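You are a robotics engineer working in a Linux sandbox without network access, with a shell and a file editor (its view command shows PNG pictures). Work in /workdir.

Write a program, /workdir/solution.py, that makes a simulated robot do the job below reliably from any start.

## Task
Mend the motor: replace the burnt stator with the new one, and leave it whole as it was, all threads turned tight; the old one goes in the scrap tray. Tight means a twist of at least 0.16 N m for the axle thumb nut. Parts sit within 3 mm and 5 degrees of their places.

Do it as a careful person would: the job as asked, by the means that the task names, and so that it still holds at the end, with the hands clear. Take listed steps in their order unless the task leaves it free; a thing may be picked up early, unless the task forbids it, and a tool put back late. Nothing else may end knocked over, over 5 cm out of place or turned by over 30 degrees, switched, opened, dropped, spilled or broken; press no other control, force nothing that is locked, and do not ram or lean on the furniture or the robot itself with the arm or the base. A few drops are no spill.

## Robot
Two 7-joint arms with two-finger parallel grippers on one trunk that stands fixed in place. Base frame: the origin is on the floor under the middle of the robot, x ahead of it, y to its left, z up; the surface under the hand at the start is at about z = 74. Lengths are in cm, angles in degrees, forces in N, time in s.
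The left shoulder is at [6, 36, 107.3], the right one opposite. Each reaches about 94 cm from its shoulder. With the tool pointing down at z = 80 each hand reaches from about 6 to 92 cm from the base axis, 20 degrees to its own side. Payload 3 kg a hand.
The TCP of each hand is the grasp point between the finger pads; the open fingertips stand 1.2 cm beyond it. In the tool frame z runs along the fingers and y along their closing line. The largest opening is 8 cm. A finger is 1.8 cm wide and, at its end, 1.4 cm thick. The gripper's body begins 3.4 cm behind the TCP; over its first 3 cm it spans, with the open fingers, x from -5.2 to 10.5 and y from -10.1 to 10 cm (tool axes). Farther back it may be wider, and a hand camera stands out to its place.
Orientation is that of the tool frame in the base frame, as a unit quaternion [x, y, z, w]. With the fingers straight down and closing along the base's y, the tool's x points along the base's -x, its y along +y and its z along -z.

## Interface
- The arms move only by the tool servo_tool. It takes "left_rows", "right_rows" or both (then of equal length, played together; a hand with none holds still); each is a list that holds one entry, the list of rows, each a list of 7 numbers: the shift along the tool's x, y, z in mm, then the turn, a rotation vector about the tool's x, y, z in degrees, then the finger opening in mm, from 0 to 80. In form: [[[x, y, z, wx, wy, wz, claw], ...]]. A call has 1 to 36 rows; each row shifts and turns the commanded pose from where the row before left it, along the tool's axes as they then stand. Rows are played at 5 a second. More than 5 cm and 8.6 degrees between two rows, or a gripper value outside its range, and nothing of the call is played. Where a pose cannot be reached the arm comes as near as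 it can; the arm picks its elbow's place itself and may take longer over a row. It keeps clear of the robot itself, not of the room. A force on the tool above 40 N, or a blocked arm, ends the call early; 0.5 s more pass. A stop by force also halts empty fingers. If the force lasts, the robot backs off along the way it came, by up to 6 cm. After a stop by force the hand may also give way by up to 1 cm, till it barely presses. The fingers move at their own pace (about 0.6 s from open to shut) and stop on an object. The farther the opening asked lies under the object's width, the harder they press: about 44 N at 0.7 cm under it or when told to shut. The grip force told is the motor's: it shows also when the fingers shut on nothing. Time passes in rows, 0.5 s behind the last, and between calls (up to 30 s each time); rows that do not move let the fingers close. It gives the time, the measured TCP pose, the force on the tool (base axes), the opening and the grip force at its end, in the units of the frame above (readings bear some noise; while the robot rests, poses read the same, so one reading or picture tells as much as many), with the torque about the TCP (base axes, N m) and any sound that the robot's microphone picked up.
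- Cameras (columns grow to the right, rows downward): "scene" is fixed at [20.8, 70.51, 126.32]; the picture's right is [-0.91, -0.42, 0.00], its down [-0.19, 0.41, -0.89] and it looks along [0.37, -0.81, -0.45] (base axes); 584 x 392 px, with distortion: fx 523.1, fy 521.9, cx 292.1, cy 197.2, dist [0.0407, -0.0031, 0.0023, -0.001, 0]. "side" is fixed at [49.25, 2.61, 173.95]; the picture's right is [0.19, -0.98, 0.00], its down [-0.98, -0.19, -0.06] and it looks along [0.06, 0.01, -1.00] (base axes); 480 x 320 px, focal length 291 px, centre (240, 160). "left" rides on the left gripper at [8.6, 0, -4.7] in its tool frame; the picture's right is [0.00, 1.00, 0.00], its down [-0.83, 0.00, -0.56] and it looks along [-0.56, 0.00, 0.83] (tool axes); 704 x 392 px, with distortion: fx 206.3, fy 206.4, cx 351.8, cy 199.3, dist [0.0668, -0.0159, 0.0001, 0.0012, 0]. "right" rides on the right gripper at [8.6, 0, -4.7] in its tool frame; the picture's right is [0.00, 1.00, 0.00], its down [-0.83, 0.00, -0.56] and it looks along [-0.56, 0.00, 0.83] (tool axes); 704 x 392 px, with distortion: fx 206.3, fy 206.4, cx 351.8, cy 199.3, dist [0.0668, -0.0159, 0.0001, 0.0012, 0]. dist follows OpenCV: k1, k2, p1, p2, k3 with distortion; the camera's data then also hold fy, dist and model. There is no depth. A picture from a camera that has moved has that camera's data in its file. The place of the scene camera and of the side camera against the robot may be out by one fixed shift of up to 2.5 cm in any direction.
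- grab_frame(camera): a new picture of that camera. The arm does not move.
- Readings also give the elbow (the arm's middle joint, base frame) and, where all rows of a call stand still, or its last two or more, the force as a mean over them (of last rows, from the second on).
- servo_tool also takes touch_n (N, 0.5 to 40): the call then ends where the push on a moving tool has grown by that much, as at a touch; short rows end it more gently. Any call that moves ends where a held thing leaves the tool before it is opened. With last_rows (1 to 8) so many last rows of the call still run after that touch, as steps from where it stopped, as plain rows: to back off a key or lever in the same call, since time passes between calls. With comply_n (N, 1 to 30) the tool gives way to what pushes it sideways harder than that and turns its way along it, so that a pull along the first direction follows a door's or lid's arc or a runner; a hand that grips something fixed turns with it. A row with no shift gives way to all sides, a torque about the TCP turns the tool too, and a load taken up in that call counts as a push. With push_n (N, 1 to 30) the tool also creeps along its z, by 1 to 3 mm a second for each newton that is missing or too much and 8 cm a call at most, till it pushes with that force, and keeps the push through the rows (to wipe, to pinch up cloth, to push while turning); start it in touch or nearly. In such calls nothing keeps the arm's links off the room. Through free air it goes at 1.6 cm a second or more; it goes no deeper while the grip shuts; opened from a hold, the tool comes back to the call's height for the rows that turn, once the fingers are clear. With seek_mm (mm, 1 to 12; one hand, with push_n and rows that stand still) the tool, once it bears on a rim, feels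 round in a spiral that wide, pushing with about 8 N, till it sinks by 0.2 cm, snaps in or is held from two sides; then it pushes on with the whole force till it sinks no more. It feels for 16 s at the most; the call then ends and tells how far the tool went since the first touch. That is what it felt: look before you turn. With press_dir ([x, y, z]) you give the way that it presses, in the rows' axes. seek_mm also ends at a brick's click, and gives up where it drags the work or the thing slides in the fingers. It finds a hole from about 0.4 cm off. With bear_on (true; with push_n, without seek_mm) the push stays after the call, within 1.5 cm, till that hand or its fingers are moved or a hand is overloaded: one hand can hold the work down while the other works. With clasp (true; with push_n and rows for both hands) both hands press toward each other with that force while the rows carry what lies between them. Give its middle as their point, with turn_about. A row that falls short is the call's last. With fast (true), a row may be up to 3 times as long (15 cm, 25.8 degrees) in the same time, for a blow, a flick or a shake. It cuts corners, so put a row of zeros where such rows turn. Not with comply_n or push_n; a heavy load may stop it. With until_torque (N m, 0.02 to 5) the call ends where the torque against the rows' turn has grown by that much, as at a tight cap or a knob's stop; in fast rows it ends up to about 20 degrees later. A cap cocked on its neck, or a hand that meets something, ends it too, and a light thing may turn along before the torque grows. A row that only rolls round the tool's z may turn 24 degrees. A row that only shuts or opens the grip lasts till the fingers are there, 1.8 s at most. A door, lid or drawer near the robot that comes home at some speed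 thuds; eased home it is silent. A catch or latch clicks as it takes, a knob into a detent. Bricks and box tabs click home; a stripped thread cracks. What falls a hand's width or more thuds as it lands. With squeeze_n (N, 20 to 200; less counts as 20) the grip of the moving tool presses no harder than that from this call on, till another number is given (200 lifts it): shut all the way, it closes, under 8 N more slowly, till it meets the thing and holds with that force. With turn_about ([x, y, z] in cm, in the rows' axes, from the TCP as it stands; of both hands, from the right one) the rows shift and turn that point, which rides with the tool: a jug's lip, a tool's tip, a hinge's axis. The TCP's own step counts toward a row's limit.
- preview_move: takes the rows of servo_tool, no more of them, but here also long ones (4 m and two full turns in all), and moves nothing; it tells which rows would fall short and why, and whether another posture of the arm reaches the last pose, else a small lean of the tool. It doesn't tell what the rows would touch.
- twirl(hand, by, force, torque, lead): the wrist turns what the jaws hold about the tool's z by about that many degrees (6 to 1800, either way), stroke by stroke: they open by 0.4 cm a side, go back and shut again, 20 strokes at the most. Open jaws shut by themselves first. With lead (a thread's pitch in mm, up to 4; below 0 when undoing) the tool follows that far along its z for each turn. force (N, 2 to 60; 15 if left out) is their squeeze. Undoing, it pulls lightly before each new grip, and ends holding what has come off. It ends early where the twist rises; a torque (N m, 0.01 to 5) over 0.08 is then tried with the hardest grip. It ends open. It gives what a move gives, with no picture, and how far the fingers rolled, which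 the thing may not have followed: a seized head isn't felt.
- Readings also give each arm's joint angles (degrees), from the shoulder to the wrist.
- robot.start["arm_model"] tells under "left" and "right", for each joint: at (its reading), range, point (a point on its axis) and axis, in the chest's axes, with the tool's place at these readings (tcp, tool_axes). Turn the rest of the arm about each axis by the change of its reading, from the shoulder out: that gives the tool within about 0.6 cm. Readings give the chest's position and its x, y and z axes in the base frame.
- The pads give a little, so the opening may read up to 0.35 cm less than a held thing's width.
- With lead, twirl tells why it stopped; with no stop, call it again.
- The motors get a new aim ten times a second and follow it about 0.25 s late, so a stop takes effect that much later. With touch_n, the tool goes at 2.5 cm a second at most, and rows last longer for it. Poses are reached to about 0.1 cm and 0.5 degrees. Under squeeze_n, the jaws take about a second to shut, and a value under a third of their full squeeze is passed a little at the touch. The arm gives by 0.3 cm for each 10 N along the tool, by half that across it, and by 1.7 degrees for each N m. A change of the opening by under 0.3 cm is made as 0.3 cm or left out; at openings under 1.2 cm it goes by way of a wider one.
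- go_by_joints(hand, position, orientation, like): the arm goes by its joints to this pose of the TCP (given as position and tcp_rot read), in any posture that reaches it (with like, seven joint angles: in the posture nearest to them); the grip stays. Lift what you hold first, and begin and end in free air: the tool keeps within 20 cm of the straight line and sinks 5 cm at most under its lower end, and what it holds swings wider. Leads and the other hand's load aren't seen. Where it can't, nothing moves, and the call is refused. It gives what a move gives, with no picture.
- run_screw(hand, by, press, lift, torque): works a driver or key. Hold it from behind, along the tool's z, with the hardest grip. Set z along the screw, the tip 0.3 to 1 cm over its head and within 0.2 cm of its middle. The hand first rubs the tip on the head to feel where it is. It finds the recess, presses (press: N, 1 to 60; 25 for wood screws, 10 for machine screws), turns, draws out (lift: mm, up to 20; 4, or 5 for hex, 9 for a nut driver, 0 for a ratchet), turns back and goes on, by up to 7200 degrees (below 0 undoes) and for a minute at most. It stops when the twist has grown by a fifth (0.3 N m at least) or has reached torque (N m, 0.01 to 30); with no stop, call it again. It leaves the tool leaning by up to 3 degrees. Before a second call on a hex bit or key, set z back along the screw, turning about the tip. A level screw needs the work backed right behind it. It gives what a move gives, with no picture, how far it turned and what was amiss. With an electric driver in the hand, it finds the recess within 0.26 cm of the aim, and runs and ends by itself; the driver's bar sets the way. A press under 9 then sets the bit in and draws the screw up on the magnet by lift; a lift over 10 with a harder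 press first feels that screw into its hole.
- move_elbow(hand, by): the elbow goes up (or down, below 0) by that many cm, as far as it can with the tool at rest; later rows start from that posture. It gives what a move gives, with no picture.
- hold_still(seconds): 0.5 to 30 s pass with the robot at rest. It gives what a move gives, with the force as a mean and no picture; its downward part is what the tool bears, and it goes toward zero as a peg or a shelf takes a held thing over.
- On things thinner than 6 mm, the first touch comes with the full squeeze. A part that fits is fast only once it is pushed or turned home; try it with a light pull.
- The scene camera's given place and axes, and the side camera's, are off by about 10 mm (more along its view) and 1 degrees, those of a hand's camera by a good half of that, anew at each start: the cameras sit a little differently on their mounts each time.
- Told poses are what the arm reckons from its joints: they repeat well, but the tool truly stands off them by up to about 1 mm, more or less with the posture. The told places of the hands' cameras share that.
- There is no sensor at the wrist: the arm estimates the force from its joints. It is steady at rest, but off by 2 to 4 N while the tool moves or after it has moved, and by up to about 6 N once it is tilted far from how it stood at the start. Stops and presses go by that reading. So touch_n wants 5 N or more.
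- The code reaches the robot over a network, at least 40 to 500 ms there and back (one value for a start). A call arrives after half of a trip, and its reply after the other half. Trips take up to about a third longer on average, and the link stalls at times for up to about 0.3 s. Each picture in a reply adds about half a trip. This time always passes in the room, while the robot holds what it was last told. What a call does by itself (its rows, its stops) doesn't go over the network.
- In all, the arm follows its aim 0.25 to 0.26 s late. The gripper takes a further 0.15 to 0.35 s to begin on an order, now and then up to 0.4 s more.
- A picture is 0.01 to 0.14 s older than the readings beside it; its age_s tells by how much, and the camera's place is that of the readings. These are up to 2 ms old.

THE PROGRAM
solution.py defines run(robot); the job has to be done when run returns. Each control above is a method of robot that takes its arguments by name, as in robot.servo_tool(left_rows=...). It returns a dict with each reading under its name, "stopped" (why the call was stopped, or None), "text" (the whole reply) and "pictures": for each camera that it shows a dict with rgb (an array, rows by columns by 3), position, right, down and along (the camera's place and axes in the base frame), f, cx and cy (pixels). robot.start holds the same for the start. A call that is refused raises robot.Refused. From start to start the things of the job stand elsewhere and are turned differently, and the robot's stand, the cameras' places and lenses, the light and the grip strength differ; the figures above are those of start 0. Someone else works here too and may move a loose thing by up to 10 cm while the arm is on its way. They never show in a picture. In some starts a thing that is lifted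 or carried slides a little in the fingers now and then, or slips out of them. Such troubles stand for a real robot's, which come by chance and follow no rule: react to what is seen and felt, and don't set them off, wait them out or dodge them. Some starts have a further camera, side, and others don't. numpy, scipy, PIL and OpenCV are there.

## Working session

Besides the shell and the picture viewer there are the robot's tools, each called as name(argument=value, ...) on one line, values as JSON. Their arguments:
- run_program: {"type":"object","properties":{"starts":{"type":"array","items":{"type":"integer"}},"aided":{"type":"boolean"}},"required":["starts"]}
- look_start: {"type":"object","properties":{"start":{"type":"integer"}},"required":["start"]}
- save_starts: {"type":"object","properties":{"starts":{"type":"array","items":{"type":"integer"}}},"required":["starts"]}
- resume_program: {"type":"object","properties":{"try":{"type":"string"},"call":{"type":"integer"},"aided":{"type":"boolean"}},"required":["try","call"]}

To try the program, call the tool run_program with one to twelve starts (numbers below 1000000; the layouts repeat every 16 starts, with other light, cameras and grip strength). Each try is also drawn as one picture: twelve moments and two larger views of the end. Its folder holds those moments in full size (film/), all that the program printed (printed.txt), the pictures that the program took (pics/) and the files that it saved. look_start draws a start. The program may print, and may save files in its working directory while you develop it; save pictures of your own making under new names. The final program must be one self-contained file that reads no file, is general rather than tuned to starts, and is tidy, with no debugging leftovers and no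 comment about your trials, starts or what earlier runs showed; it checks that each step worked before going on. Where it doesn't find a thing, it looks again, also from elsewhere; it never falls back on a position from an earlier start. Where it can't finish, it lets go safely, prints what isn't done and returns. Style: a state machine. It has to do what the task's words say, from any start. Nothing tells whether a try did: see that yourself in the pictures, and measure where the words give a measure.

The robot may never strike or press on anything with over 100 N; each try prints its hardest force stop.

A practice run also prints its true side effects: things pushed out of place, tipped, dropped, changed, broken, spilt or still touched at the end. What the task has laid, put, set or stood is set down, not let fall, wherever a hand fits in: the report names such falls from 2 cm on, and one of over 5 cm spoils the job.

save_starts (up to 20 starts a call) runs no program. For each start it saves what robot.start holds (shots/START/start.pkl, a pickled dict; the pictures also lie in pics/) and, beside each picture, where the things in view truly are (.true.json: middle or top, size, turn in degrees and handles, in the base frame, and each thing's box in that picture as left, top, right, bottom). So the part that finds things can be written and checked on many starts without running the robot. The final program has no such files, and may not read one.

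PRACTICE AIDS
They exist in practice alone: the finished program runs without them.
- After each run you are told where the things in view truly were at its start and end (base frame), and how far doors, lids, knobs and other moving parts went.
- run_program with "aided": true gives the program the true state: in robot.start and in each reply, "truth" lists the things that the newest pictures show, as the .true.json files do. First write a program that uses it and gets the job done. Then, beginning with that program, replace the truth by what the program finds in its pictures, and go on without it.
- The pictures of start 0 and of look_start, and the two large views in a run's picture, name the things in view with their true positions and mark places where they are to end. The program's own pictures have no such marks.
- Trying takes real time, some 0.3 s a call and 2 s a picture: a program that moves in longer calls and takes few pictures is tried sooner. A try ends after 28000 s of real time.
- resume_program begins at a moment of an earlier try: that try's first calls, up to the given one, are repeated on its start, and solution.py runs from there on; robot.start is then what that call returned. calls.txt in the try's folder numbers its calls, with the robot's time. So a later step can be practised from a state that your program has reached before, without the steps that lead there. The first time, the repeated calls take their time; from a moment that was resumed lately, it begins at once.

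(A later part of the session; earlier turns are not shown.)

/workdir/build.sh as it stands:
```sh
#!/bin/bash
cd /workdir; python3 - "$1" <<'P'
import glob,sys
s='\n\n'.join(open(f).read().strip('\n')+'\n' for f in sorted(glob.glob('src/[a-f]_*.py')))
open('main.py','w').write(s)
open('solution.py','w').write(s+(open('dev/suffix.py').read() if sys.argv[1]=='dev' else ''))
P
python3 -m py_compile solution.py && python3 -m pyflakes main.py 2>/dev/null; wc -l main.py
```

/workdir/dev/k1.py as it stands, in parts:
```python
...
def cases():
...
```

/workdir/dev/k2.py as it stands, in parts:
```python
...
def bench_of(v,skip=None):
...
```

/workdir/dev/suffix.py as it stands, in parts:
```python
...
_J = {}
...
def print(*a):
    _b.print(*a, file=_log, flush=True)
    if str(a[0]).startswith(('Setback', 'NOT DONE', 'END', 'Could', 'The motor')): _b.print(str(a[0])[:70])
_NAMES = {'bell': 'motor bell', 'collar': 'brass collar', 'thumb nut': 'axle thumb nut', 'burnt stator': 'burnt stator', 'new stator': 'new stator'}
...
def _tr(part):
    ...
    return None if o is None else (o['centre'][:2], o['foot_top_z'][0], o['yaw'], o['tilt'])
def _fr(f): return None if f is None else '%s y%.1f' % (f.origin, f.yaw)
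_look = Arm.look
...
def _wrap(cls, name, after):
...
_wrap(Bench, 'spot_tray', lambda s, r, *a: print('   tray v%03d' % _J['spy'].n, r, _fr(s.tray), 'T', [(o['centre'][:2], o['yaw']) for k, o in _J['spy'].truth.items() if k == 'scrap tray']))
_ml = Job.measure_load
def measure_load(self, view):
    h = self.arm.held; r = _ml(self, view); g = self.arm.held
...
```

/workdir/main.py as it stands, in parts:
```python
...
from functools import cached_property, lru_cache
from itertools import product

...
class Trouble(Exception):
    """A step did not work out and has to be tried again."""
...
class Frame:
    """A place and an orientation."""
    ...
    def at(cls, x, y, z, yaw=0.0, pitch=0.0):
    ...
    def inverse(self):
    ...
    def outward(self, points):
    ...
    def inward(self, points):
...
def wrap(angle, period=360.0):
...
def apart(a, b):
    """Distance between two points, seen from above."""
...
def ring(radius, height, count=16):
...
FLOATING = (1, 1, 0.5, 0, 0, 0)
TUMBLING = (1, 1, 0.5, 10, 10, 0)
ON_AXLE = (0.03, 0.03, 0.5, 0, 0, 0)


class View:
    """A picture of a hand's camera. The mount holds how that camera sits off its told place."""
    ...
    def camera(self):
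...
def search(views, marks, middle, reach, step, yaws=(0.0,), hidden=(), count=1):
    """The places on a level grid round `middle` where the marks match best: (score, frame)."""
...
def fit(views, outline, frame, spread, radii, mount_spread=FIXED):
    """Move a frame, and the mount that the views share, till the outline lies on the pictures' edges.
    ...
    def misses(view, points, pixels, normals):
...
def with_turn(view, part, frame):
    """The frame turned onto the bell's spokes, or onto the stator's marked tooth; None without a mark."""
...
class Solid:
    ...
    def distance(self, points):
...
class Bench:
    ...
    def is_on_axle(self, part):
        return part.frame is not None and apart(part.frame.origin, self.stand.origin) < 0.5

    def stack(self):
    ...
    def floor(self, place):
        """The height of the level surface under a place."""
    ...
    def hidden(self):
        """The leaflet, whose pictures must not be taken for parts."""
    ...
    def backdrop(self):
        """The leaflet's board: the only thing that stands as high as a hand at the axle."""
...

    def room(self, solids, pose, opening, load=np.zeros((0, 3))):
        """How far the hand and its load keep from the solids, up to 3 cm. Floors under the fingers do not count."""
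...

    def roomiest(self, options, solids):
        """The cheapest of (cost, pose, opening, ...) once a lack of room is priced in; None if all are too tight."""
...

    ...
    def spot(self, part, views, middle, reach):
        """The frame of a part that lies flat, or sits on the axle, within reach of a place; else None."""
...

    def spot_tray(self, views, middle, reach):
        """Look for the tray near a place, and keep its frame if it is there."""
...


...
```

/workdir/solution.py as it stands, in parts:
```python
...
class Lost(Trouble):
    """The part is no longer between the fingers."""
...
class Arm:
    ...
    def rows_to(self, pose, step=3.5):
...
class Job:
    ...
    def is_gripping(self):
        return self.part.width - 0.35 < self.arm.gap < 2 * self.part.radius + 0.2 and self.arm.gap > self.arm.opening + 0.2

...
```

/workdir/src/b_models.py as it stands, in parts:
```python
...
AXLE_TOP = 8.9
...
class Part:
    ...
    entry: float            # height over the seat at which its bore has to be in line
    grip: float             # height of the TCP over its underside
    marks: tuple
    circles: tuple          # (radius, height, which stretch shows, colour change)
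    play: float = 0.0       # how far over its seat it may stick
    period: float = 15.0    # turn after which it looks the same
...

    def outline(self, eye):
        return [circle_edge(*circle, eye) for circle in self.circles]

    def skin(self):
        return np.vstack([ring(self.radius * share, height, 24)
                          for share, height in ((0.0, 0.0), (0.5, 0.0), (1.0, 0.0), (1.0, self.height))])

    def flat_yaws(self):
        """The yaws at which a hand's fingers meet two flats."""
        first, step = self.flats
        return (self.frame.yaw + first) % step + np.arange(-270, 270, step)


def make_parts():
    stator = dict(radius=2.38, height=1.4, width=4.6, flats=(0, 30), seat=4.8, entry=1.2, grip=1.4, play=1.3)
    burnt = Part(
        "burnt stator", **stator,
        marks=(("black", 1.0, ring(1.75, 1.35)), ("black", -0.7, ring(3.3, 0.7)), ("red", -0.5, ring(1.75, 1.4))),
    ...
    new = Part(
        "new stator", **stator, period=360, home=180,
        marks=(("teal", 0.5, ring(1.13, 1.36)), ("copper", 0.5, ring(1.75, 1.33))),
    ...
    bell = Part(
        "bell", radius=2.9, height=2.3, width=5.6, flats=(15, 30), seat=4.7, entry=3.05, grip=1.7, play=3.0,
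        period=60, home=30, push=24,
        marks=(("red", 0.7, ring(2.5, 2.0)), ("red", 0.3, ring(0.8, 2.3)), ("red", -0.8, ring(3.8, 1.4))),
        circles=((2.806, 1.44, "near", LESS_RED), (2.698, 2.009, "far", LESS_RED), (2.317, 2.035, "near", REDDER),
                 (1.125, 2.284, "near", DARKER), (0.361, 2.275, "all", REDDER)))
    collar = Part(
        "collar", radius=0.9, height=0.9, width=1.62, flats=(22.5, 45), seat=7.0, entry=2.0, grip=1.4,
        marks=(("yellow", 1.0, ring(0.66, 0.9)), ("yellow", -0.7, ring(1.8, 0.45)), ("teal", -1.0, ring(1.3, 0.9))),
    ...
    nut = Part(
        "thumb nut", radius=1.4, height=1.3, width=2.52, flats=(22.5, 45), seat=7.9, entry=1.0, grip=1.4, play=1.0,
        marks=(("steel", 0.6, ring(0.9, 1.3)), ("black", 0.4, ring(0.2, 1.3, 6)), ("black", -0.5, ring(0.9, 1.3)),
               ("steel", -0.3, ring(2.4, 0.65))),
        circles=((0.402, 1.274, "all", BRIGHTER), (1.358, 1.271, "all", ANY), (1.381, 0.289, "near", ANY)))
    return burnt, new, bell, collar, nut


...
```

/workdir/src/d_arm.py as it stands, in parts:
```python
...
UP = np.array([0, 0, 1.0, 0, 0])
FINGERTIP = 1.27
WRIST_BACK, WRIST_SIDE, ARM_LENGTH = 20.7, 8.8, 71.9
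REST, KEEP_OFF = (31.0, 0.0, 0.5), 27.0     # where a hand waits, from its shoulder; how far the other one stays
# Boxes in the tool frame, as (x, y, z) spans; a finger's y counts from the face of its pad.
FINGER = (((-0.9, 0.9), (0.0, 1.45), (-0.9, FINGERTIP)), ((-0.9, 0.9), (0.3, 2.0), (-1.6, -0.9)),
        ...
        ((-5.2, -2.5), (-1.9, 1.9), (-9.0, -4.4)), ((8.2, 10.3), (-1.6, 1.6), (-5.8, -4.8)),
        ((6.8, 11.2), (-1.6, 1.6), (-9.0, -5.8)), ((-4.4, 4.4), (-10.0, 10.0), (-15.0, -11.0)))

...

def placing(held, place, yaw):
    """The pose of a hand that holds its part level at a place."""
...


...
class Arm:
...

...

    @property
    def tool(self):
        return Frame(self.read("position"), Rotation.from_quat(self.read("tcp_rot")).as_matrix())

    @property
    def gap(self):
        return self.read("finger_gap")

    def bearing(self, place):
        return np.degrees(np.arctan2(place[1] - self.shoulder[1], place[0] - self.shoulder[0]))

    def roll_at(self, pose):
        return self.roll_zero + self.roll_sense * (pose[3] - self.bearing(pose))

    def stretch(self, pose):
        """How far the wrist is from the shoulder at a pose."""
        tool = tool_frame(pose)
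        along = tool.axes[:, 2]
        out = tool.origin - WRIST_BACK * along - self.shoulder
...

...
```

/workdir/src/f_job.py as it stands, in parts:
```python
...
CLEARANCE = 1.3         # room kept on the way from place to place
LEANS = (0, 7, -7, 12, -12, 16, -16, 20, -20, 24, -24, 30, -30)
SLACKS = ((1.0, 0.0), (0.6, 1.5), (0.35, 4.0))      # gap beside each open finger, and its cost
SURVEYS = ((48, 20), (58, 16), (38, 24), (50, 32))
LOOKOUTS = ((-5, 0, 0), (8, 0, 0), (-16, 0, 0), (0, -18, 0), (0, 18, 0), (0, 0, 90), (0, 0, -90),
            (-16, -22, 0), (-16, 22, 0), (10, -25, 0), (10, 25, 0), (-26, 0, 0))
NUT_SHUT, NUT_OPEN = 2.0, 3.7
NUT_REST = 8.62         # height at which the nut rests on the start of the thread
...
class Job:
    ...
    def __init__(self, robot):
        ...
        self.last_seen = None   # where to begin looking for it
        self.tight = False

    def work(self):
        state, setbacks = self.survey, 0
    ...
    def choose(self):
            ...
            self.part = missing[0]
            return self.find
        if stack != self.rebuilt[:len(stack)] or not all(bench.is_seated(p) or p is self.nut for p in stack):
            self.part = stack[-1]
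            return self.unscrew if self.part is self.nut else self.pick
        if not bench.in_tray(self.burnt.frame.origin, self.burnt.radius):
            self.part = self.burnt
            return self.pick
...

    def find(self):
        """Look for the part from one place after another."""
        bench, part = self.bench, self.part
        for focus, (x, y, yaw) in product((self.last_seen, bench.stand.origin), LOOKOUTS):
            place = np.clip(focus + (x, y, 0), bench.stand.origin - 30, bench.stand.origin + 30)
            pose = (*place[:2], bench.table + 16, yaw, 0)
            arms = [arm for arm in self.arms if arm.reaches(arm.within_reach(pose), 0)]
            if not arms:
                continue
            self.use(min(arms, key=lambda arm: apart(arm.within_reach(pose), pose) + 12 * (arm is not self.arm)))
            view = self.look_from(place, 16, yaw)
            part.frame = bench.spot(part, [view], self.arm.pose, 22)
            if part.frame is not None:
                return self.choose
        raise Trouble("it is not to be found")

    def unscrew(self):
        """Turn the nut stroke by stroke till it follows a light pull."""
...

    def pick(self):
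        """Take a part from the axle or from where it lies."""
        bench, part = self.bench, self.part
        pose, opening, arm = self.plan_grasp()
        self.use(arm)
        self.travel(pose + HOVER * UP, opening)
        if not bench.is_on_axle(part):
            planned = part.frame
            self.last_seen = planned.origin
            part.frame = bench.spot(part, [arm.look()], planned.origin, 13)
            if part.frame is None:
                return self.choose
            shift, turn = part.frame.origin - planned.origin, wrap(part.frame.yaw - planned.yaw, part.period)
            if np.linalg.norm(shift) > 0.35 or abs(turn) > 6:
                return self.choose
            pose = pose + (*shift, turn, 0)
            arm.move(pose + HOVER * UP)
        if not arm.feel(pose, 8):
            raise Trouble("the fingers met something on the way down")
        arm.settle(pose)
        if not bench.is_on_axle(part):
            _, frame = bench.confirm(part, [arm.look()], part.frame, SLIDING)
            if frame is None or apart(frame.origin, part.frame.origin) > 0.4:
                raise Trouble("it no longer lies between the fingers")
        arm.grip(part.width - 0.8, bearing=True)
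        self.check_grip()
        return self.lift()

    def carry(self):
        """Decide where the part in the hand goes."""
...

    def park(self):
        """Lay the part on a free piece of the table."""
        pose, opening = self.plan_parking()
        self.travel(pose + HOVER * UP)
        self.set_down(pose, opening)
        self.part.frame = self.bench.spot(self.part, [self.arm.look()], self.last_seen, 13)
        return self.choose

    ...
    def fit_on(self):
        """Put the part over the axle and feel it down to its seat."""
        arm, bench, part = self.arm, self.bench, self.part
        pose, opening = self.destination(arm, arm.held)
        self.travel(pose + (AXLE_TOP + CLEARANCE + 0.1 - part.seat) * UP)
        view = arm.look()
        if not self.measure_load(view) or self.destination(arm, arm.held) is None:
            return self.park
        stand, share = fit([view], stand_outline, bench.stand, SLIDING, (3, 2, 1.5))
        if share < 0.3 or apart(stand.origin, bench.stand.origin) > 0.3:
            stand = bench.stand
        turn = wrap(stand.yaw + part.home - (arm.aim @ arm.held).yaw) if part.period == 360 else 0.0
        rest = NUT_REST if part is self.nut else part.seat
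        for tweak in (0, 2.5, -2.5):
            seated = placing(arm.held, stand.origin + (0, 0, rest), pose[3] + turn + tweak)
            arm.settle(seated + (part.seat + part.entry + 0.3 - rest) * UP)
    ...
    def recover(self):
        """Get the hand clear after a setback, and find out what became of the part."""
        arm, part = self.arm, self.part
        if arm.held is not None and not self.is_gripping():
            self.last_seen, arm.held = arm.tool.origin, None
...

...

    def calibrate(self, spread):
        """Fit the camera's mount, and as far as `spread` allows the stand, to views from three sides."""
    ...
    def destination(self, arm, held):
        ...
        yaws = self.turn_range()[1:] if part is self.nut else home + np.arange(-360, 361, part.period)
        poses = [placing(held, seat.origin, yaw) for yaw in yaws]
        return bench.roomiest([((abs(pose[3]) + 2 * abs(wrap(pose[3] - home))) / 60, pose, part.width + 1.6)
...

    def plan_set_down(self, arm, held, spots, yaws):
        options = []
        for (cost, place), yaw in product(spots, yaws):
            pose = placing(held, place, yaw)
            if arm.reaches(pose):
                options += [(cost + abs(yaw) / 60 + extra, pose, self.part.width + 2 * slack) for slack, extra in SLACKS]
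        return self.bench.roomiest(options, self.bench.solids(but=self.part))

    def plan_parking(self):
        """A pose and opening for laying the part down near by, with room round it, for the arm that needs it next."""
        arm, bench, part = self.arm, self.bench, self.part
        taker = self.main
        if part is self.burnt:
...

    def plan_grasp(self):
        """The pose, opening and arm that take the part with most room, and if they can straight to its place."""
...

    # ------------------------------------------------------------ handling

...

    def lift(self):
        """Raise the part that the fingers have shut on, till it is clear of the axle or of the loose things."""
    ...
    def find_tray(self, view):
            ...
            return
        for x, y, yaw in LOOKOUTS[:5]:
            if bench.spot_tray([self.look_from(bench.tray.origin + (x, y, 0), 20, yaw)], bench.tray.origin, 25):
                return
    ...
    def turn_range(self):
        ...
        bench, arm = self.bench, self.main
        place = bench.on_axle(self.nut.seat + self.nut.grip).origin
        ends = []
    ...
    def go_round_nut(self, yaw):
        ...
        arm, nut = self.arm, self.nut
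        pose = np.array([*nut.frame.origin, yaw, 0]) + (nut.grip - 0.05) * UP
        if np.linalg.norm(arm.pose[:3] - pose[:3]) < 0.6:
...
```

```bash
cd /workdir; cp -r src tmp/src_022; python3 - <<'E'
import re
def sub(f,a,b,n=1):
    s=open(f).read(); assert s.count(a)>=1,(f,a); assert n!=1 or s.count(a)==1,(f,a,s.count(a)); open(f,'w').write(s.replace(a,b))
def between(f,a,b,new):
    s=open(f).read(); i=s.index(a); j=s.index(b,i) if b else len(s); open(f,'w').write(s[:i]+new+s[j:])
B,C,D,E_,F=['src/%s.py'%n for n in('b_models','c_vision','d_arm','e_scene','f_job')]
# ---- models
sub(B,'''    grip: float             # height of the TCP over its underside
    marks: tuple
    circles: tuple          # (radius, height, which stretch shows, colour change)
''','''    tint: str               # the colour that gives it away
    marks: tuple
    circles: tuple          # (radius, height, which stretch shows, colour change)
    underside: tuple = ()   # its circles when upside down, if they differ
''')
between(B,'    def outline(self, eye):','    def skin(self):','''    @property
    def flip(self):
        return Frame.at(0, 0, self.height, 0, 180)

    @property
    def blot(self):
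        """Marks that fit roughly, however it lies."""
        return ((self.tint, 1.0, np.vstack([ring(0.45 * self.radius, 0, 8), ring(0.75 * self.radius, 0)])),
                (self.tint, -1.0, ring(1.3 * self.radius + 0.3, 0)))

    def outline(self, eye):
        if eye[2] > self.height / 2:
            return [circle_edge(*circle, eye) for circle in self.circles]
        flip = self.flip
        edges = [circle_edge(*circle, flip.inward(eye)) for circle in self.underside or self.circles]
        return [(flip.outward(points), tangents @ flip.axes.T, change) for points, tangents, change in edges]

''')
sub(B,'''        return np.vstack([ring(self.radius * share, height, 24)
                          for share, height in ((0.0, 0.0), (0.5, 0.0), (1.0, 0.0), (1.0, self.height))])''',
'''        return np.vstack([ring(self.radius * share, height, count)
                          for share, count in ((0.1, 2), (0.55, 12), (1.0, 24)) for height in (0, self.height)])''')
sub(B,'''    def flat_yaws(self):
        """The yaws at which a hand's fingers meet two flats."""
        first, step = self.flats
        return (self.frame.yaw + first) % step + np.arange(-270, 270, step)''','''    def flat_yaws(self):
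        """The yaws at which a hand's fingers meet two flats."""
        first, step = self.flats
        return (self.frame.yaw + first) % step + np.arange(-270, 270, step)''')
sub(B,'entry=1.2, grip=1.4, play=1.3)','entry=1.2, play=1.3)')
sub(B,'"burnt stator", **stator,','"burnt stator", **stator, tint="black",')
sub(B,'"new stator", **stator, period','"new stator", **stator, tint="copper", period')
sub(B,'''entry=3.05, grip=1.7, play=3.0,
        period=60''','''entry=3.05, play=3.0,
        tint="red", period=60''')
sub(B,'''(0.361, 2.275, "all", REDDER)))''','''(0.361, 2.275, "all", REDDER)),
        underside=((2.8, 2.3, "all", ANY), (2.35, 2.3, "all", ANY), (2.75, 0.3, "near", ANY)))''')
sub(B,'entry=2.0, grip=1.4,','entry=2.0, tint="yellow",')
sub(B,'entry=1.0, grip=1.4, play=1.0,\n','entry=1.0, play=1.0,\n        tint="steel",\n')
sub(B,'''(1.381, 0.289, "near", ANY)))''','''(1.381, 0.289, "near", ANY)),
        underside=((0.402, 1.3, "all", BRIGHTER), (0.78, 1.3, "all", ANY), (1.37, 1.0, "all", ANY),
                   (1.37, 0.02, "near", ANY)))''')
# ---- vision
sub(C,'TUMBLING = (1, 1, 0.5, 10, 10, 0)','TUMBLING = (1, 1, 1, 20, 20, 20)')
sub(C,'''ON_AXLE = (0.03, 0.03, 0.5, 0, 0, 0)
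''','''ON_AXLE = (0.03, 0.03, 0.5, 0, 0, 0)
ATTITUDES = [(yaw, tilt) for tilt, step in ((0, 360), (30, 60), (60, 45), (90, 45), (120, 45), (150, 60), (180, 360))
             for yaw in range(0, 360, step)]
''')
open(C,'a').write('''

def fit_tumbled(views, part, place):
    """The frame of a part that lies at a place in any attitude, and the share of its outline that fits."""
    starts = [Frame.at(*place, *attitude) @ Frame.at(0, 0, -depth * part.height)
              for attitude, depth in product(ATTITUDES, (0.4, 0.9))]
    rough = [fit(views, part.outline, start, TUMBLING, (max(5, 3 * part.radius), 5, 3)) for start in starts]
    frame, share = max((fit(views, part.outline, frame, TUMBLING, (3, 2, 1.5))
                        for frame, _ in sorted(rough, key=lambda result: -result[1])[:10]), key=lambda result: result[1])
    if not part.underside:
        up, down = sorted((frame, frame @ part.flip), key=lambda frame: frame.tilt)
        frame = with_turn(max(views, key=lambda view: up.inward(view.camera.origin)[2]), part, up) or down
    return frame, share
''')
# ---- arm
sub(D,'''((-4.4, 4.4), (-10.0, 10.0), (-15.0, -11.0)))''','''((-4.4, 4.4), (-10.0, 10.0), (-15.0, -11.0)),
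        ((-5.0, 5.0), (-5.0, 5.0), (-25.0, -21.0)))''')
sub(D,'FINGERTIP = 1.27\n','FINGERTIP = 1.27\nGRIP = 1.4                                  # height of the TCP over the underside of a small part\nLEAN_RANGE = (-28, 48)                      # between these the hand keeps off the table\n')
between(D,'def placing(','def skin(','''def tip_depth(lean):
    """How far the fingers reach below the TCP."""
    return FINGERTIP * np.cos(np.radians(lean)) + 0.9 * np.sin(np.radians(abs(lean)))


def release_lean(held):
    """The lean at which a hand lays its part down, and the tilt that the part then has.

    A part that is too far over to be righted in one go is stood on its rim first.
    """
    up = held.axes[:, 2]
    upright = np.degrees(np.arctan2(up[0], -up[2]))
    lean = np.clip(upright, *LEAN_RANGE)
    if abs(upright - lean) > 40:
        lean = np.clip(upright - 90 * np.sign(upright), *LEAN_RANGE)
    return lean, upright - lean


def placing(part, held, place, yaw):
    """The pose of a hand that rests its part on a place."""
    lean, _ = release_lean(held)
    load = (tool_frame((0, 0, 0, yaw, lean)) @ held).outward(part.skin())
    depth = max(-load[:, 2].min(), tip_depth(lean))
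    return np.array([*(place[:2] - load[:, :2].mean(axis=0)), place[2] + depth, yaw, lean])


''')
# ---- bench
sub(E_,'''        return part.frame is not None and apart(part.frame.origin, self.stand.origin) < 0.5
''','''        return part.frame is not None and part.frame.tilt < 0.1 and apart(part.frame.origin, self.stand.origin) < 0.5

    def is_askew(self, part):
        """Whether a part neither sits on the axle nor lies flat."""
        place = part.frame.origin
        return not self.is_on_axle(part) and (part.frame.tilt > 0.1 or abs(place[2] - self.floor(place)) > 0.1)
''')
between(E_,'    def room(','    def roomiest(','''    def room(self, solids, pose, opening, load=None):
        """How far the hand keeps from the solids, up to 3 cm.

        On its way (with a load, which may be empty) all count; else not those that lie under the fingers.
        """
        tool = tool_frame(pose)
        body = tool.outward(HAND_SKIN)
        ends = tool.outward(np.vstack(finger_skins(opening) + ([] if load is None else [load])))
        points, lowest = np.vstack([body, ends]), ends[:, 2].min()
        room = min(3.0, body[:, 2].min() - self.table)
        for solid in solids:
            near = body if load is None and solid.top < lowest - 0.05 else points
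            near = near[near[:, 2] < solid.top + room]
            if len(near):
                room = min(room, solid.distance(near).min())
        return room

''')
sub(E_,'''    def spot_tray(''','''    def suspects(self, part, views, middle, reach):
        """Places at any height where the views agree on a patch of the part's colour: (score, place), best first."""
        solids, found = self.solids(but=part), []
        for height in np.arange(0.5, AXLE_TOP + 1, 0.4):
            level = np.array([*middle[:2], self.table + height])
            for score, frame in search(views, part.blot, level, reach, 0.3, hidden=self.hidden(), count=2):
                gap = min(height, *(solid.distance(frame.origin[None])[0] for solid in solids))
                rests = part.height / 4 < gap < part.radius + 0.5 or apart(frame.origin, self.stand.origin) < 0.6
                if rests and score > 0.2:
                    found.append((score, frame.origin))
        return sorted(found, key=lambda suspect: -suspect[0])

    def identify(self, part, views, place):
        """From close views of a place, the frame of the part, however it lies there; None if it is not there."""
        frame = None
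        for colour, middle in self.suspects(part, views, place, 2.4)[:1]:
            fitted, share = fit_tumbled(views, part, middle)
            frame = fitted if share > 0.55 and share + colour > 1.13 else None
        square = self.spot(part, views, place, 2)
        if square is None or frame is not None and (frame.tilt > 10 or abs(frame.origin[2] - square.origin[2]) > 0.35):
            return frame
        return square

    def spot_tray(''')
# ---- job
between(F,'LEANS = (','SLACKS','LEANS = range(-30, 50, 3)\n')
between(F,'LOOKOUTS = (','NUT_SHUT','LOOKOUTS = ((0, 0), (-20, 0), (0, -22), (0, 22), (-20, -22), (-20, 22), (12, -30), (12, 30), (-34, 0))\n')
sub(F,'''        self.tight = False

    def work''','''        self.just_found = None  # the part that was looked at closely since the last grasp
        self.misses = []        # the grasps tried in vain since the last one that held
        self.tight = False

    def work''')
sub(F,'''            return self.find
        if stack !=''','''            return self.find
        askew = list(filter(bench.is_askew, bench.parts))
        if askew:
            self.part = askew[0]
            return self.pick
        if stack !=''')
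between(F,'    def find(self):','    def unscrew','''    def find(self):
        """Look round one place after another, and look closely at whatever might be the part."""
        bench, part, ruled_out = self.bench, self.part, []
        for focus in (self.last_seen, *(bench.stand.origin + (x, y, 0) for x, y in LOOKOUTS)):
            suspects = bench.suspects(part, self.look_round(focus, 16), focus, 19)
            for score, place in suspects:
                if score > 0.6 * suspects[0][0] and all(apart(place, other) > 2.4 for other in ruled_out):
                    part.frame = bench.identify(part, self.look_round(place, place[2] - bench.table + 7), place)
                    if part.frame is not None:
                        self.just_found = part
                        return self.choose
                    ruled_out.append(place)
        raise Trouble("it is not to be found")

''')
between(F,'    def pick(self):','    def carry','''    def pick(self):
        """Take a part from the axle or from where it lies."""
        bench, part = self.bench, self.part
        trusted = bench.is_on_axle(part) or part is self.just_found
        self.just_found = None
        pose, opening, arm = self.plan_grasp()
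        self.use(arm)
        self.misses.append(pose)
        self.travel(pose + HOVER * UP, opening)
        if not trusted:
            planned = part.frame
            self.last_seen = planned.origin
            part.frame = bench.spot(part, [arm.look()], planned.origin, 13)
            if part.frame is None or np.linalg.norm(part.frame.origin - planned.origin) > 0.35 or abs(
                    turn := wrap(part.frame.yaw - planned.yaw, part.period)) > 6:
                self.misses.pop()
                return self.choose
            pose = pose + (*(part.frame.origin - planned.origin), turn, 0)
            arm.move(pose + HOVER * UP)
        if not arm.feel(pose, 8):
            raise Trouble("the fingers met something on the way down")
        arm.settle(pose)
        arm.grip(part.width - 0.8, bearing=True)
        self.check_grip()
        self.misses.clear()
        return self.lift()

''')
sub(F,'''        self.part.frame = self.bench.spot(self.part, [self.arm.look()], self.last_seen, 13)
        return self.choose''','''        self.part.frame = self.bench.spot(self.part, [self.arm.look()], self.last_seen, 2) if square else None
        return self.choose''')
sub(F,'''        pose, opening = self.plan_parking()
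''','''        pose, opening = self.plan_parking()
        square = abs(release_lean(self.arm.held)[1]) < 3
''')
sub(F,'placing(arm.held, stand.origin','placing(part, arm.held, stand.origin')
sub(F,'placing(held, seat.origin, yaw)','placing(part, held, seat.origin, yaw)')
sub(F,'''    def calibrate(self''','''    def look_round(self, place, height):
        """Pictures of a place from three sides, with the arm that is out if it reaches."""
        def poses(arm):
            upright = [arm.within_reach((*place[:2], self.bench.table + height, yaw, 0)) for yaw in (-90, 0, 90)]
            return [pose for pose in upright if arm.reaches(pose, 0)]

        def cost(arm):
            return 5 * (arm is not self.arm) + max((apart(pose, place) for pose in poses(arm)), default=0) - 20 * len(poses(arm))

        arm = self.use(min(self.arms, key=cost))
        return [self.look_from(place, height, pose[3]) for pose in poses(arm)[::-1 if arm.pose[3] > 0 else 1]]

    def calibrate(self''')
between(F,'    def plan_set_down(','    def plan_parking','''    def plan_set_down(self, arm, held, spots, yaws):
        """The best pose and opening for laying the part on one of the spots; on its rim it has to be taken again."""
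        bench, part, options = self.bench, self.part, []
        solids, (_, tilt) = bench.solids(but=part), release_lean(held)
        for (cost, place), yaw in product(spots, yaws):
            pose = placing(part, held, place, yaw)
            again = (*pose[:2], place[2] + 1.8, yaw, LEAN_RANGE[int(tilt < 0)])
            if arm.reaches(pose) and (abs(tilt) < 45 or arm.reaches(again, 2) and bench.room(solids, again, 8) > 0.5):
                options += [(cost + abs(yaw) / 60 + extra, pose, part.width + 2 * slack) for slack, extra in SLACKS]
        return bench.roomiest(options, solids)

''')
between(F,'    def plan_grasp(','    # ------------------------------------------------------------ handling','''    def grasps(self):
        """The ways in which the fingers can lie round the part: (cost, pose, width across)."""
        bench, part = self.bench, self.part
        on_axle, points = bench.is_on_axle(part), part.frame.outward(part.skin())
        middle, third = points.mean(axis=0), part.flats[1] / 3
        for flat, off in product(part.flat_yaws(), (0,) if on_axle else (0, -third, third)):
            yaw = flat + off
            skew = abs(tool_frame((0, 0, 0, yaw, 0)).axes[:, 1] @ part.frame.axes[:, 2])
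            for lean in (0,) if on_axle else LEANS if skew < 0.35 else ():
                release, tilt = release_lean(tool_frame((0, 0, 0, yaw, lean)).inverse() @ part.frame)
                cost = ((abs(lean) + abs(release)) / 8 + min(abs(tilt), 60 + 2 * abs(abs(tilt) - 90)) + abs(yaw) / 60
                        + 20 * skew + 3 * (off != 0 and not bench.is_askew(part)))
                deep = max(middle[2] + 0.55, points[:, 2].min() + 0.13 + tip_depth(lean))
                shallow = middle[2] + 0.1 + tip_depth(lean)
                for share in (0,) if on_axle else (0, 0.5, 1):
                    pose = np.array([*middle[:2], deep + share * (shallow - deep), yaw, lean])
                    missed = sum((np.abs(pose - miss) < (0.6, 0.6, 0.2, 20, 10)).all() for miss in self.misses)
                    yield cost + 9 * share + 12 * missed, pose, part.width + skew * part.height

    def plan_grasp(self):
        """The pose, opening and arm that take the part with most room, and if they can straight to its place."""
        bench, part = self.bench, self.part
        on_axle, options, onward = bench.is_on_axle(part), [], {}
        for (cost, pose, width), arm in product(self.grasps(), self.arms):
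            if not arm.reaches(pose, 0.2 if on_axle and arm is self.main else 0.6):
                continue
            key = (arm, pose[3] if part.period == 360 else None) if pose[4] == 0 and not bench.is_askew(part) else None
            if key not in onward:
                onward[key] = key and self.destination(arm, tool_frame(pose).inverse() @ part.frame)
            cost += 2 * (arm is not self.main) + (7 if onward[key] is None else abs(onward[key][0][3]) / 60)
            options += [(cost + extra, pose, width + 2 * slack, arm) for slack, extra in SLACKS]
        plan = bench.roomiest(options, bench.backdrop() if on_axle else bench.solids(but=part))
        if plan is None:
            raise Trouble("no hand has room to take it")
        return plan

''')
between(F,'        arm, part = self.arm, self.part\n        rise = HOVER','    def measure_load','''        arm, bench, part = self.arm, self.bench, self.part
        askew, points, rise = bench.is_askew(part), part.frame.outward(part.skin()), HOVER
        if apart(points.mean(axis=0), bench.stand.origin) < part.radius + 1.5:
            rise = bench.table + AXLE_TOP + CLEARANCE + 0.2 - points[:, 2].min()
        arm.held, part.frame = arm.tool.inverse() @ part.frame, None
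        arm.held.origin[1] = 0
        arm.move(arm.pose + rise * UP, 0.6)
        self.check_grip()
        return self.park if askew else self.carry

''')
sub(F,'''        for x, y, yaw in LOOKOUTS[:5]:
            if bench.spot_tray([self.look_from(bench.tray.origin + (x, y, 0), 20, yaw)], bench.tray.origin, 25):''','''        for x, y in LOOKOUTS[:4]:
            if bench.spot_tray([self.look_from(bench.tray.origin + (x / 2, y / 2, 0), 20, 0)], bench.tray.origin, 25):''')
sub(F,'self.nut.seat + self.nut.grip','self.nut.seat + GRIP')
sub(F,'(nut.grip - 0.05)','(GRIP - 0.05)')
E
grep -n "room(" src/*.py; ./build.sh dev; cat dev/p2.py | head -30
```

```text
src/e_scene.py:91:    def room(self, solids, pose, opening, load=None):
src/e_scene.py:116:                room = self.room(solids, pose + rise * UP, opening)
src/f_job.py:332:        while pose[2] < self.bench.table + 34 and self.bench.room(
src/f_job.py:430:            if arm.reaches(pose) and (abs(tilt) < 45 or arm.reaches(again, 2) and bench.room(solids, again, 8) > 0.5):
src/f_job.py:568:            while abs(yaw - middle) < 110 and arm.reaches((*place, yaw + step, 0), 0) and bench.room(
1534 main.py
exec(open('dev/p1.py').read().split("if __name__")[0])
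j=mk(8,(75.53,-1.09,73.93,0.1),(77,23,73.93,0),(90.2,8.4,73.93,6)); b=j.bench; p=j.part=b.parts[1]; p.frame=Frame.at(83.8,-2.81,73.93,176.2)
t=time.time()
try: r=j.plan_grasp(); print(r[0],r[1],r[2].side,time.time()-t)
except Trouble as e: print(e)
a=j.arms[1]; print(a.roll_zero,a.roll_at((83.8,-2.8,0,206,20)),a.roll_range,a.stretch((83.8,-2.81,76.2,206,20)))
j=mk(12,(80.36,-11.07,73.91,0),(82,13,73.91,0),(87.2,-20.2,73.91,-3)); b=j.bench; p=j.part=b.parts[3]; p.frame=Frame.at(73.93,-7.15,73.91,0)
for q in b.parts[1:3]: q.frame=b.on_axle(q.seat,q.home)
S=b.solids(but=p)
for yaw in range(-90,231,15):
    pose=np.array([73.93,-7.15,75.31,yaw,0]); rs=np.array([[b.room([s],pose+r*UP,p.width+1.2) for r in (0,1.5,3,4.5,6.5,9)] for s in S])
    print(yaw,j.arms[1].reaches(pose),'%.2f'%rs.min(),[int(k) for k in np.unravel_index(rs.argmin(),rs.shape)])
```

```bash
cd /workdir; cat > dev/ed.py <<'E'
def sub(f,a,b,n=1):
    s=open(f).read(); assert s.count(a)>=1,(f,a); assert n!=1 or s.count(a)==1,(f,a,s.count(a)); open(f,'w').write(s.replace(a,b))
def between(f,a,b,new):
    s=open(f).read(); i=s.index(a); j=s.index(b,i) if b else len(s); open(f,'w').write(s[:i]+new+s[j:])
A,B,C,D,E_,F=['/workdir/src/%s.py'%n for n in('a_base','b_models','c_vision','d_arm','e_scene','f_job')]
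E
python3 - <<'E'
exec(open('dev/ed.py').read())
between(E_,'    def suspects(','    def spot_tray(','''    def suspects(self, part, views, middle, reach):
        """Places at any height where the views agree on a patch of the part's colour: (score, place), best first."""
        solids, found = self.solids(but=part), []
        for height in np.arange(0.5, AXLE_TOP + 1, 0.4):
            level = np.array([*middle[:2], self.table + height])
            for score, frame in search(views, part.blot, level, reach, 0.3, hidden=self.hidden(), count=2):
                gap = min(height, *(solid.distance(frame.origin[None])[0] for solid in solids))
                rests = part.height / 4 < gap < part.radius + 0.5 or apart(frame.origin, self.stand.origin) < 0.6
                if rests and score > 0.2:
                    found.append((score, frame.origin))
        return sorted(found, key=lambda suspect: -suspect[0])

    def identify(self, part, views, place):
        """From close views of a place, the frame of the part, however it lies there; None if it is not there."""
        frame, square = None, self.spot(part, views, place, 2)
        for colour, middle in self.suspects(part, views, place, 1.5):
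            if abs(middle[2] - place[2]) < 2:
                fitted, share = fit_tumbled(views, part, middle)
                frame = fitted if share > 0.55 and share + colour > 1.13 else None
                break
        if square is None or frame is not None and (frame.tilt > 10 or abs(frame.origin[2] - square.origin[2]) > 0.35):
            return frame
        return square

''')
between(F,'    def find(self):','    def unscrew','''    def find(self):
        """Look round one place after another, and look closely at whatever might be the part."""
        bench, part, ruled_out = self.bench, self.part, []
        for focus in (self.last_seen, *(bench.stand.origin + (x, y, 0) for x, y in LOOKOUTS)):
            suspects = bench.suspects(part, self.look_round(focus, 16), focus, 19)
            fresh = (place for _, place in suspects if all(np.linalg.norm(place - old) > 2 for old in ruled_out))
            for place in islice(fresh, 3):
                part.frame = bench.identify(part, self.look_round(place, place[2] - bench.table + 7), place)
                if part.frame is not None:
                    self.just_found = part
                    return self.choose
                ruled_out.append(place)
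        raise Trouble("it is not to be found")

''')
sub(A,'import product','import islice, product')
sub(F,'''            planned = part.frame
            self.last_seen = planned.origin
            part.frame = bench.spot(part, [arm.look()], planned.origin, 13)
            if part.frame is None or np.linalg.norm(part.frame.origin - planned.origin) > 0.35 or abs(
                    turn := wrap(part.frame.yaw - planned.yaw, part.period)) > 6:
                self.misses.pop()
                return self.choose
            pose = pose + (*(part.frame.origin - planned.origin), turn, 0)
            arm.move(pose + HOVER * UP)
''','''            change = self.look_again()
            if change is None:
                self.misses.pop()
                return self.choose
            pose = pose + change
            arm.move(pose + HOVER * UP)
''')
sub(F,'''    def lift(self):''','''    def look_again(self):
        """How the pose of a grasp changes by a look from right over the part; None if that is too much."""
        part, planned = self.part, self.part.frame
        self.last_seen = planned.origin
        part.frame = self.bench.spot(part, [self.arm.look()], planned.origin, 13)
        if part.frame is None:
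            return None
        shift, turn = part.frame.origin - planned.origin, wrap(part.frame.yaw - planned.yaw, part.period)
        return np.array([*shift, turn, 0]) if np.linalg.norm(shift) < 0.35 and abs(turn) < 6 else None

    def lift(self):''')
E
./build.sh dev
cat > dev/k6.py <<'E'
exec(open('dev/k2.py').read().split(chr(10)+"if __name__")[0])
from multiprocessing import Pool
cv2.setNumThreads(1)
class FR:
    def __init__(s,n): s.start=pickle.load(open('shots/%d/start.pkl'%n,'rb'))
C=cases()
def one(i):
    r,p,far,close,T=C[i]; b,P=bench_of(far[0],p); part=P[p]; c=np.array(T['centre']); t=time.time()
    if not close: return ''
    f=b.identify(part,close,c+(.13,-.11,.3))
    s='%s %-12s %3d h%.1f t%.1f '%(r,p,T['tilt'],c[2]-b.table,time.time()-t)
    if f is None: return s+'NONE'
    part.frame=f; s+='%s %3.0f %s'%(np.round(f.outward((0,0,part.height/2))-c,1),f.tilt,'axle' if b.is_on_axle(part) else 'askew' if b.is_askew(part) else 'flat')
    if b.is_askew(part):
        j=Job(FR(int(r)%16)); j.bench=b; j.burnt,*j.rebuilt=b.parts; j.nut=j.rebuilt[-1]; j.part=part; j.main=j.arm=j.arms[close[0].d['side']=='right']; t=time.time()
        try:
            pose,op,arm=j.plan_grasp(); held=tool_frame(pose).inverse()@f
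            s+=' grasp %s dz %.2f op %.1f %s room %.2f rel %.0f tilt %.0f t%.1f'%(pose[3:].round(),pose[2]-c[2],op,arm.side,b.room(b.solids(but=part),pose,op),*release_lean(held),time.time()-t)
        except Trouble as e: s+=' '+str(e)
    return s
if __name__=='__main__':
    for s in Pool(2).map(one,range(len(C))): print(s)
E
OMP_NUM_THREADS=1 python3 dev/k6.py; sed -i 's/split("if __name__")/split(chr(10)+"if __name__")/' dev/p2.py; python3 dev/p2.py | head -2
```

```text
1542 main.py
16 thumb nut     90 h1.3 t1.6 [ 0.  -0.  -0.1]  90 askew grasp [ 13. -30.] dz 0.48 op 4.6 right room 0.61 rel 48 tilt 12 t0.1
16 collar       146 h7.1 t1.4 [ 0. -0. -0.]  38 askew grasp [-62.  12.] dz 1.52 op 3.7 right room 1.72 rel -25 tilt 0 t0.4
17 thumb nut      0 h0.6 t1.6 [0.  0.  0.1]   0 flat
17 collar         0 h0.4 t1.4 [ 0.1 -0.   0.1]   0 flat
19 thumb nut     40 h1.2 t1.6 [-0.1 -0.1 -0. ]  39 askew grasp [ -2. -18.] dz 1.02 op 4.5 right room 0.62 rel 21 tilt 0 t0.5
19 collar         1 h7.2 t1.4 [-0.1 -0.  -0. ]   3 askew grasp [67.  0.] dz 1.14 op 3.6 right room 1.35 rel 3 tilt 0 t0.4
21 thumb nut    180 h0.6 t1.6 [-0.  0.  0.] 179 askew grasp [-66. -30.] dz 1.00 op 4.5 right room 0.60 rel 48 tilt 101 t0.3
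21 collar         0 h7.2 t1.4 [-0.  0.  0.]   1 askew grasp [0. 0.] dz 1.16 op 3.6 right room 1.37 rel -1 tilt 0 t0.4
23 thumb nut      0 h0.7 t1.7 [-0.1 -0.  -0. ]   0 flat
23 collar         0 h0.5 t1.4 [-0. -0. -0.]   0 flat
23 bell          40 h3.6 t2.4 [-0.1 -0.  -0. ]  41 askew grasp [74. -9.] dz 0.50 op 7.6 right room 1.80 rel 32 tilt 0 t0.1
23 burnt stator   0 h0.8 t1.8 [-0.1  0.  -0.1]   0 flat
23 new stator    21 h6.3 t2.2 [-0.1  0.  -0.1]  21 askew grasp [67.  0.] dz 0.50 op 6.6 right room 1.21 rel -21 tilt 0 t0.3
30 thumb nut    180 h0.6 t1.7 [0.  0.  0.1] 179 askew grasp [-76. -30.] dz 1.06 op 4.5 right room 0.65 rel 48 tilt 101 t0.3
30 collar       180 h0.4 t1.7 [-0.   0.   0.1]   0 flat
30 bell           0 h6.0 t2.5 [ 0. -0. -0.]   0 axle
31 thumb nut     30 h7.6 t1.6 [0.1 0.1 0.1]  34 askew grasp [27.  0.] dz 1.02 op 4.6 right room 1.20 rel 34 tilt 0 t0.2
33 thumb nut      0 h0.6 t1.7 [ 0.  -0.   0.1]   0 flat
33 collar         1 h7.2 t1.4 [ 0.1 -0.1  0. ]   1 askew grasp [66.  0.] dz 1.18 op 3.6 right room 1.11 rel 0 tilt 0 t0.5
34 thumb nut     90 h1.3 t1.6 [ 0. -0. -0.]  89 askew grasp [ 23. -30.] dz 0.50 op 4.7 right room 0.80 rel 48 tilt 11 t0.0
34 collar       112 h7.4 t1.5 [-0. -0. -0.]  69 askew no hand has room to take it
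35 thumb nut    180 h0.6 t1.7 [-0.  -0.1  0. ] 179 askew grasp [-55. -30.] dz 1.02 op 4.5 right room 0.62 rel 48 tilt 101 t0.2
36 thumb nut    154 h1.1 t1.7 [ 0.   0.1 -0. ] 154 askew grasp [-53. -30.] dz 1.63 op 3.7 right room 0.49 rel 48 tilt 118 t6.6
36 collar         0 h0.4 t1.4 [-0.1  0.1  0. ]   0 flat
36 bell         180 h1.1 t2.4 [-0.   0.1  0. ] 177 askew grasp [ -3. -30.] dz 0.60 op 7.6 right room 0.72 rel 48 tilt 99 t0.3
36 burnt stator  21 h4.8 t1.9 [ 0.1  0.2 -0.1]  24 askew grasp [56.  0.] dz 0.86 op 6.6 right room 1.38 rel -24 tilt 0 t0.4
36 new stator     2 h6.7 t2.5 [-0.1  0.1  0. ]   0 axle
41 thumb nut    180 h0.6 t1.8 [0.1 0.  0.1] 179 askew grasp [-98. -30.] dz 1.07 op 4.5 left room 0.64 rel 48 tilt 101 t0.3
41 collar       180 h0.4 t1.4 [0.  0.1 0.1]   0 flat
41 bell           0 h6.0 t2.4 [0. 0. 0.]   0 axle
[ 83.8   -2.81  76.22 206.2   18.  ] 6.6 right 0.7399487495422363
-0.7792735396328538 -183.674939895798 [-209.0, 119.0] 70.7922322189082
```

```bash
cd /workdir; python3 - <<'E'
exec(open('dev/ed.py').read())
sub(F,'for lean in (0,) if on_axle else LEANS if skew < 0.35 else ():','width = part.width * np.sqrt(1 - min(skew, 1) ** 2) + part.height * skew\n            for lean in (0,) if on_axle or skew > 0.35 else LEANS:')
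sub(F,'''                cost = ((abs(lean) + abs(release)) / 8 + min(abs(tilt), 60 + 2 * abs(abs(tilt) - 90)) + abs(yaw) / 60
                        + 20 * skew + 3 * (off != 0 and not bench.is_askew(part)))''','''                undone = min(abs(tilt), 60 + abs(abs(tilt) - 90)) + 20 * skew if skew <= 0.35 else 140 - 20 * skew
                cost = (abs(lean) + abs(release)) / 8 + abs(yaw) / 60 + undone + 3 * (off != 0 and not askew)''')
sub(F,'''on_axle, points = bench.is_on_axle(part), part.frame.outward(part.skin())''','''on_axle, askew, points = bench.is_on_axle(part), bench.is_askew(part), part.frame.outward(part.skin())''')
sub(F,'pose, part.width + skew * part.height','pose, width')
sub(F,'arm.grip(part.width - 0.8, bearing=True)','arm.grip(0 if bench.is_askew(part) else part.width - 0.8, bearing=True)')
sub(F,'return self.part.width - 0.35 < self.arm.gap < 2 * self.part.radius + 0.2 and self.arm.gap > self.arm.opening + 0.2','return self.arm.opening + 0.3 < self.arm.gap < np.hypot(2 * self.part.radius, self.part.height)')
sub(F,'''        square = abs(release_lean(self.arm.held)[1]) < 3
''','''        square = (tool_frame(pose) @ self.arm.held).tilt < 8
''')
E
cat > dev/toss2.py <<'E'

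# ======== toss harness: recovery test ========
import random
MOST_STEPS, MOST_SETBACKS = 400, 25
def toss(self, mode, rnd):
    arm, bench, part = self.arm, self.bench, self.part
    S = bench.stand.origin
    if mode == 'stand':
        ang = np.radians(rnd.choice([180, 180, 180, 130, 230, 90, 270]) + rnd.uniform(-20, 20)); d = rnd.uniform(0.3, 6.5)
        z = bench.table + AXLE_TOP + 1.4 + 1.5
        self.travel(np.array([S[0], S[1], z, np.clip(arm.pose[3], -90, 90), 0]))
        u = np.array([np.cos(ang), np.sin(ang), 0, 0, 0])
        arm.move(arm.pose + max(0, d - 2.5) * u)
        arm.opening = min(8, part.width + 2); arm.held = None
        arm.send(arm.rows_to(arm.pose + min(d, 2.5) * 1.6 * u, min(d, 2.5) / 2) + arm.rows_rest(3))
    else:
        pose, _ = self.plan_parking()
        yaw = rnd.choice([-80, -60, 60, 80]); lean = rnd.uniform(80, 88)
        h = {'rim': 5.5, 'flip': 8}[mode] + part.radius
        self.travel(np.array([pose[0] - 2, pose[1], bench.table + 14, yaw, 0]))
        try:
            arm.move(np.array([pose[0] - 2, pose[1], bench.table + 14, yaw, lean]))
            arm.feel(np.array([pose[0] - 2, pose[1], bench.table + h, yaw, lean]), 8, 1.0)
        except Trouble as e: print('   toss', e)
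        arm.opening = min(8, part.width + 2); arm.held = None
        arm.send(arm.rows_rest(6), True)
        arm.move(np.array([*arm.pose[:2], bench.table + 16, *arm.pose[3:]])); arm.move(np.array([*arm.pose[:4], 0]))
    self.last_seen = arm.tool.origin
_lift = Job.lift
def lift(self):
    nxt = _lift(self)
    rnd = _J.setdefault('rnd', random.Random(int(self.arms[0].shoulder[2] * 1e4 + self.bench.stand.origin[0] * 1e5)))
    done = _J.setdefault('tossed', set())
    if self.part.name not in done and nxt != self.park and rnd.random() < 0.6:
        done.add(self.part.name); mode = rnd.choice(['stand', 'stand', 'stand', 'flip'])
        print('TOSS', self.part.name, mode)
        toss(self, mode, rnd)
        raise Lost('tossed')
    return nxt
Job.lift = lift
E
python3 - <<'E'
exec(open('/workdir/dev/ed.py').read())
S='/workdir/dev/suffix.py'
sub(S,"def _fr(f): return None if f is None else '%s y%.1f' % (f.origin, f.yaw)","def _fr(f): return None if f is None else '%s y%.1f t%.0f' % (f.origin, f.yaw, f.tilt)")
sub(S,"_ml = Job.measure_load","""_wrap(Bench, 'identify', lambda s, r, part, v, p: print('   identify v%03d' % _J['spy'].n, part.name, 'at', p, '->', _fr(r), 'T', _tr(part)))
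_ml = Job.measure_load""")
sub(S,"if str(a[0]).startswith(('Setback', 'NOT DONE', 'END', 'Could', 'The motor')): _b.print(str(a[0])[:70])","if str(a[0]).startswith(('NOT DONE', 'END', 'Could')): _b.print(str(a[0])[:70])")
E
./build.sh dev; cat dev/toss2.py >> solution.py; OMP_NUM_THREADS=1 python3 dev/k6.py | grep askew
```

```text
1543 main.py
16 thumb nut     90 h1.3 t1.8 [ 0.  -0.  -0.1]  90 askew grasp [ 13. -30.] dz 0.48 op 4.6 right room 0.61 rel 48 tilt 12 t0.1
16 collar       146 h7.1 t1.5 [ 0. -0. -0.]  38 askew grasp [-62.  12.] dz 1.52 op 3.7 right room 1.72 rel -25 tilt 0 t0.5
19 thumb nut     40 h1.2 t2.2 [-0.1 -0.1 -0. ]  39 askew grasp [ -2. -18.] dz 1.02 op 4.5 right room 0.62 rel 21 tilt 0 t0.7
19 collar         1 h7.2 t1.4 [-0.1 -0.  -0. ]   3 askew grasp [67.  0.] dz 1.14 op 3.6 right room 1.35 rel 3 tilt 0 t0.4
21 thumb nut    180 h0.6 t1.7 [-0.  0.  0.] 179 askew grasp [-66. -30.] dz 1.00 op 4.5 right room 0.60 rel 48 tilt 101 t0.3
21 collar         0 h7.2 t1.5 [-0.  0.  0.]   1 askew grasp [0. 0.] dz 1.16 op 3.6 right room 1.37 rel -1 tilt 0 t0.4
23 bell          40 h3.6 t2.5 [-0.1 -0.  -0. ]  41 askew grasp [74. -9.] dz 0.50 op 7.6 right room 1.80 rel 32 tilt 0 t0.1
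23 new stator    21 h6.3 t2.3 [-0.1  0.  -0.1]  21 askew grasp [67.  0.] dz 0.50 op 6.6 right room 1.21 rel -21 tilt 0 t0.3
30 thumb nut    180 h0.6 t2.1 [0.  0.  0.1] 179 askew grasp [-31. -30.] dz 1.06 op 4.5 right room 0.65 rel 48 tilt 101 t0.4
31 thumb nut     30 h7.6 t1.7 [0.1 0.1 0.1]  34 askew grasp [27.  0.] dz 1.02 op 4.6 right room 1.20 rel 34 tilt 0 t0.2
33 collar         1 h7.2 t1.6 [ 0.1 -0.1  0. ]   1 askew grasp [66.  0.] dz 1.18 op 3.6 right room 1.11 rel 0 tilt 0 t0.8
34 thumb nut     90 h1.3 t2.5 [ 0. -0. -0.]  89 askew grasp [ 23. -30.] dz 0.50 op 4.6 right room 0.80 rel 48 tilt 11 t0.1
34 collar       112 h7.4 t1.5 [-0. -0. -0.]  69 askew grasp [51.  0.] dz 1.33 op 3.4 right room 1.22 rel -10 tilt 0 t1.1
35 thumb nut    180 h0.6 t1.9 [-0.  -0.1  0. ] 179 askew grasp [-40. -30.] dz 1.02 op 4.5 right room 0.62 rel 48 tilt 101 t0.4
36 thumb nut    154 h1.1 t2.6 [ 0.   0.1 -0. ] 154 askew grasp [-53. -30.] dz 1.63 op 3.5 right room 0.55 rel 48 tilt 118 t6.9
36 bell         180 h1.1 t2.5 [-0.   0.1  0. ] 177 askew grasp [ -3. -30.] dz 0.60 op 7.6 right room 0.72 rel 48 tilt 99 t0.4
36 burnt stator  21 h4.8 t2.6 [ 0.1  0.2 -0.1]  24 askew grasp [56.  0.] dz 0.86 op 6.6 right room 1.38 rel -24 tilt 0 t0.5
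41 thumb nut    180 h0.6 t1.8 [0.1 0.  0.1] 179 askew grasp [82. 48.] dz 1.04 op 4.5 right room 0.68 rel -28 tilt -103 t0.4
```

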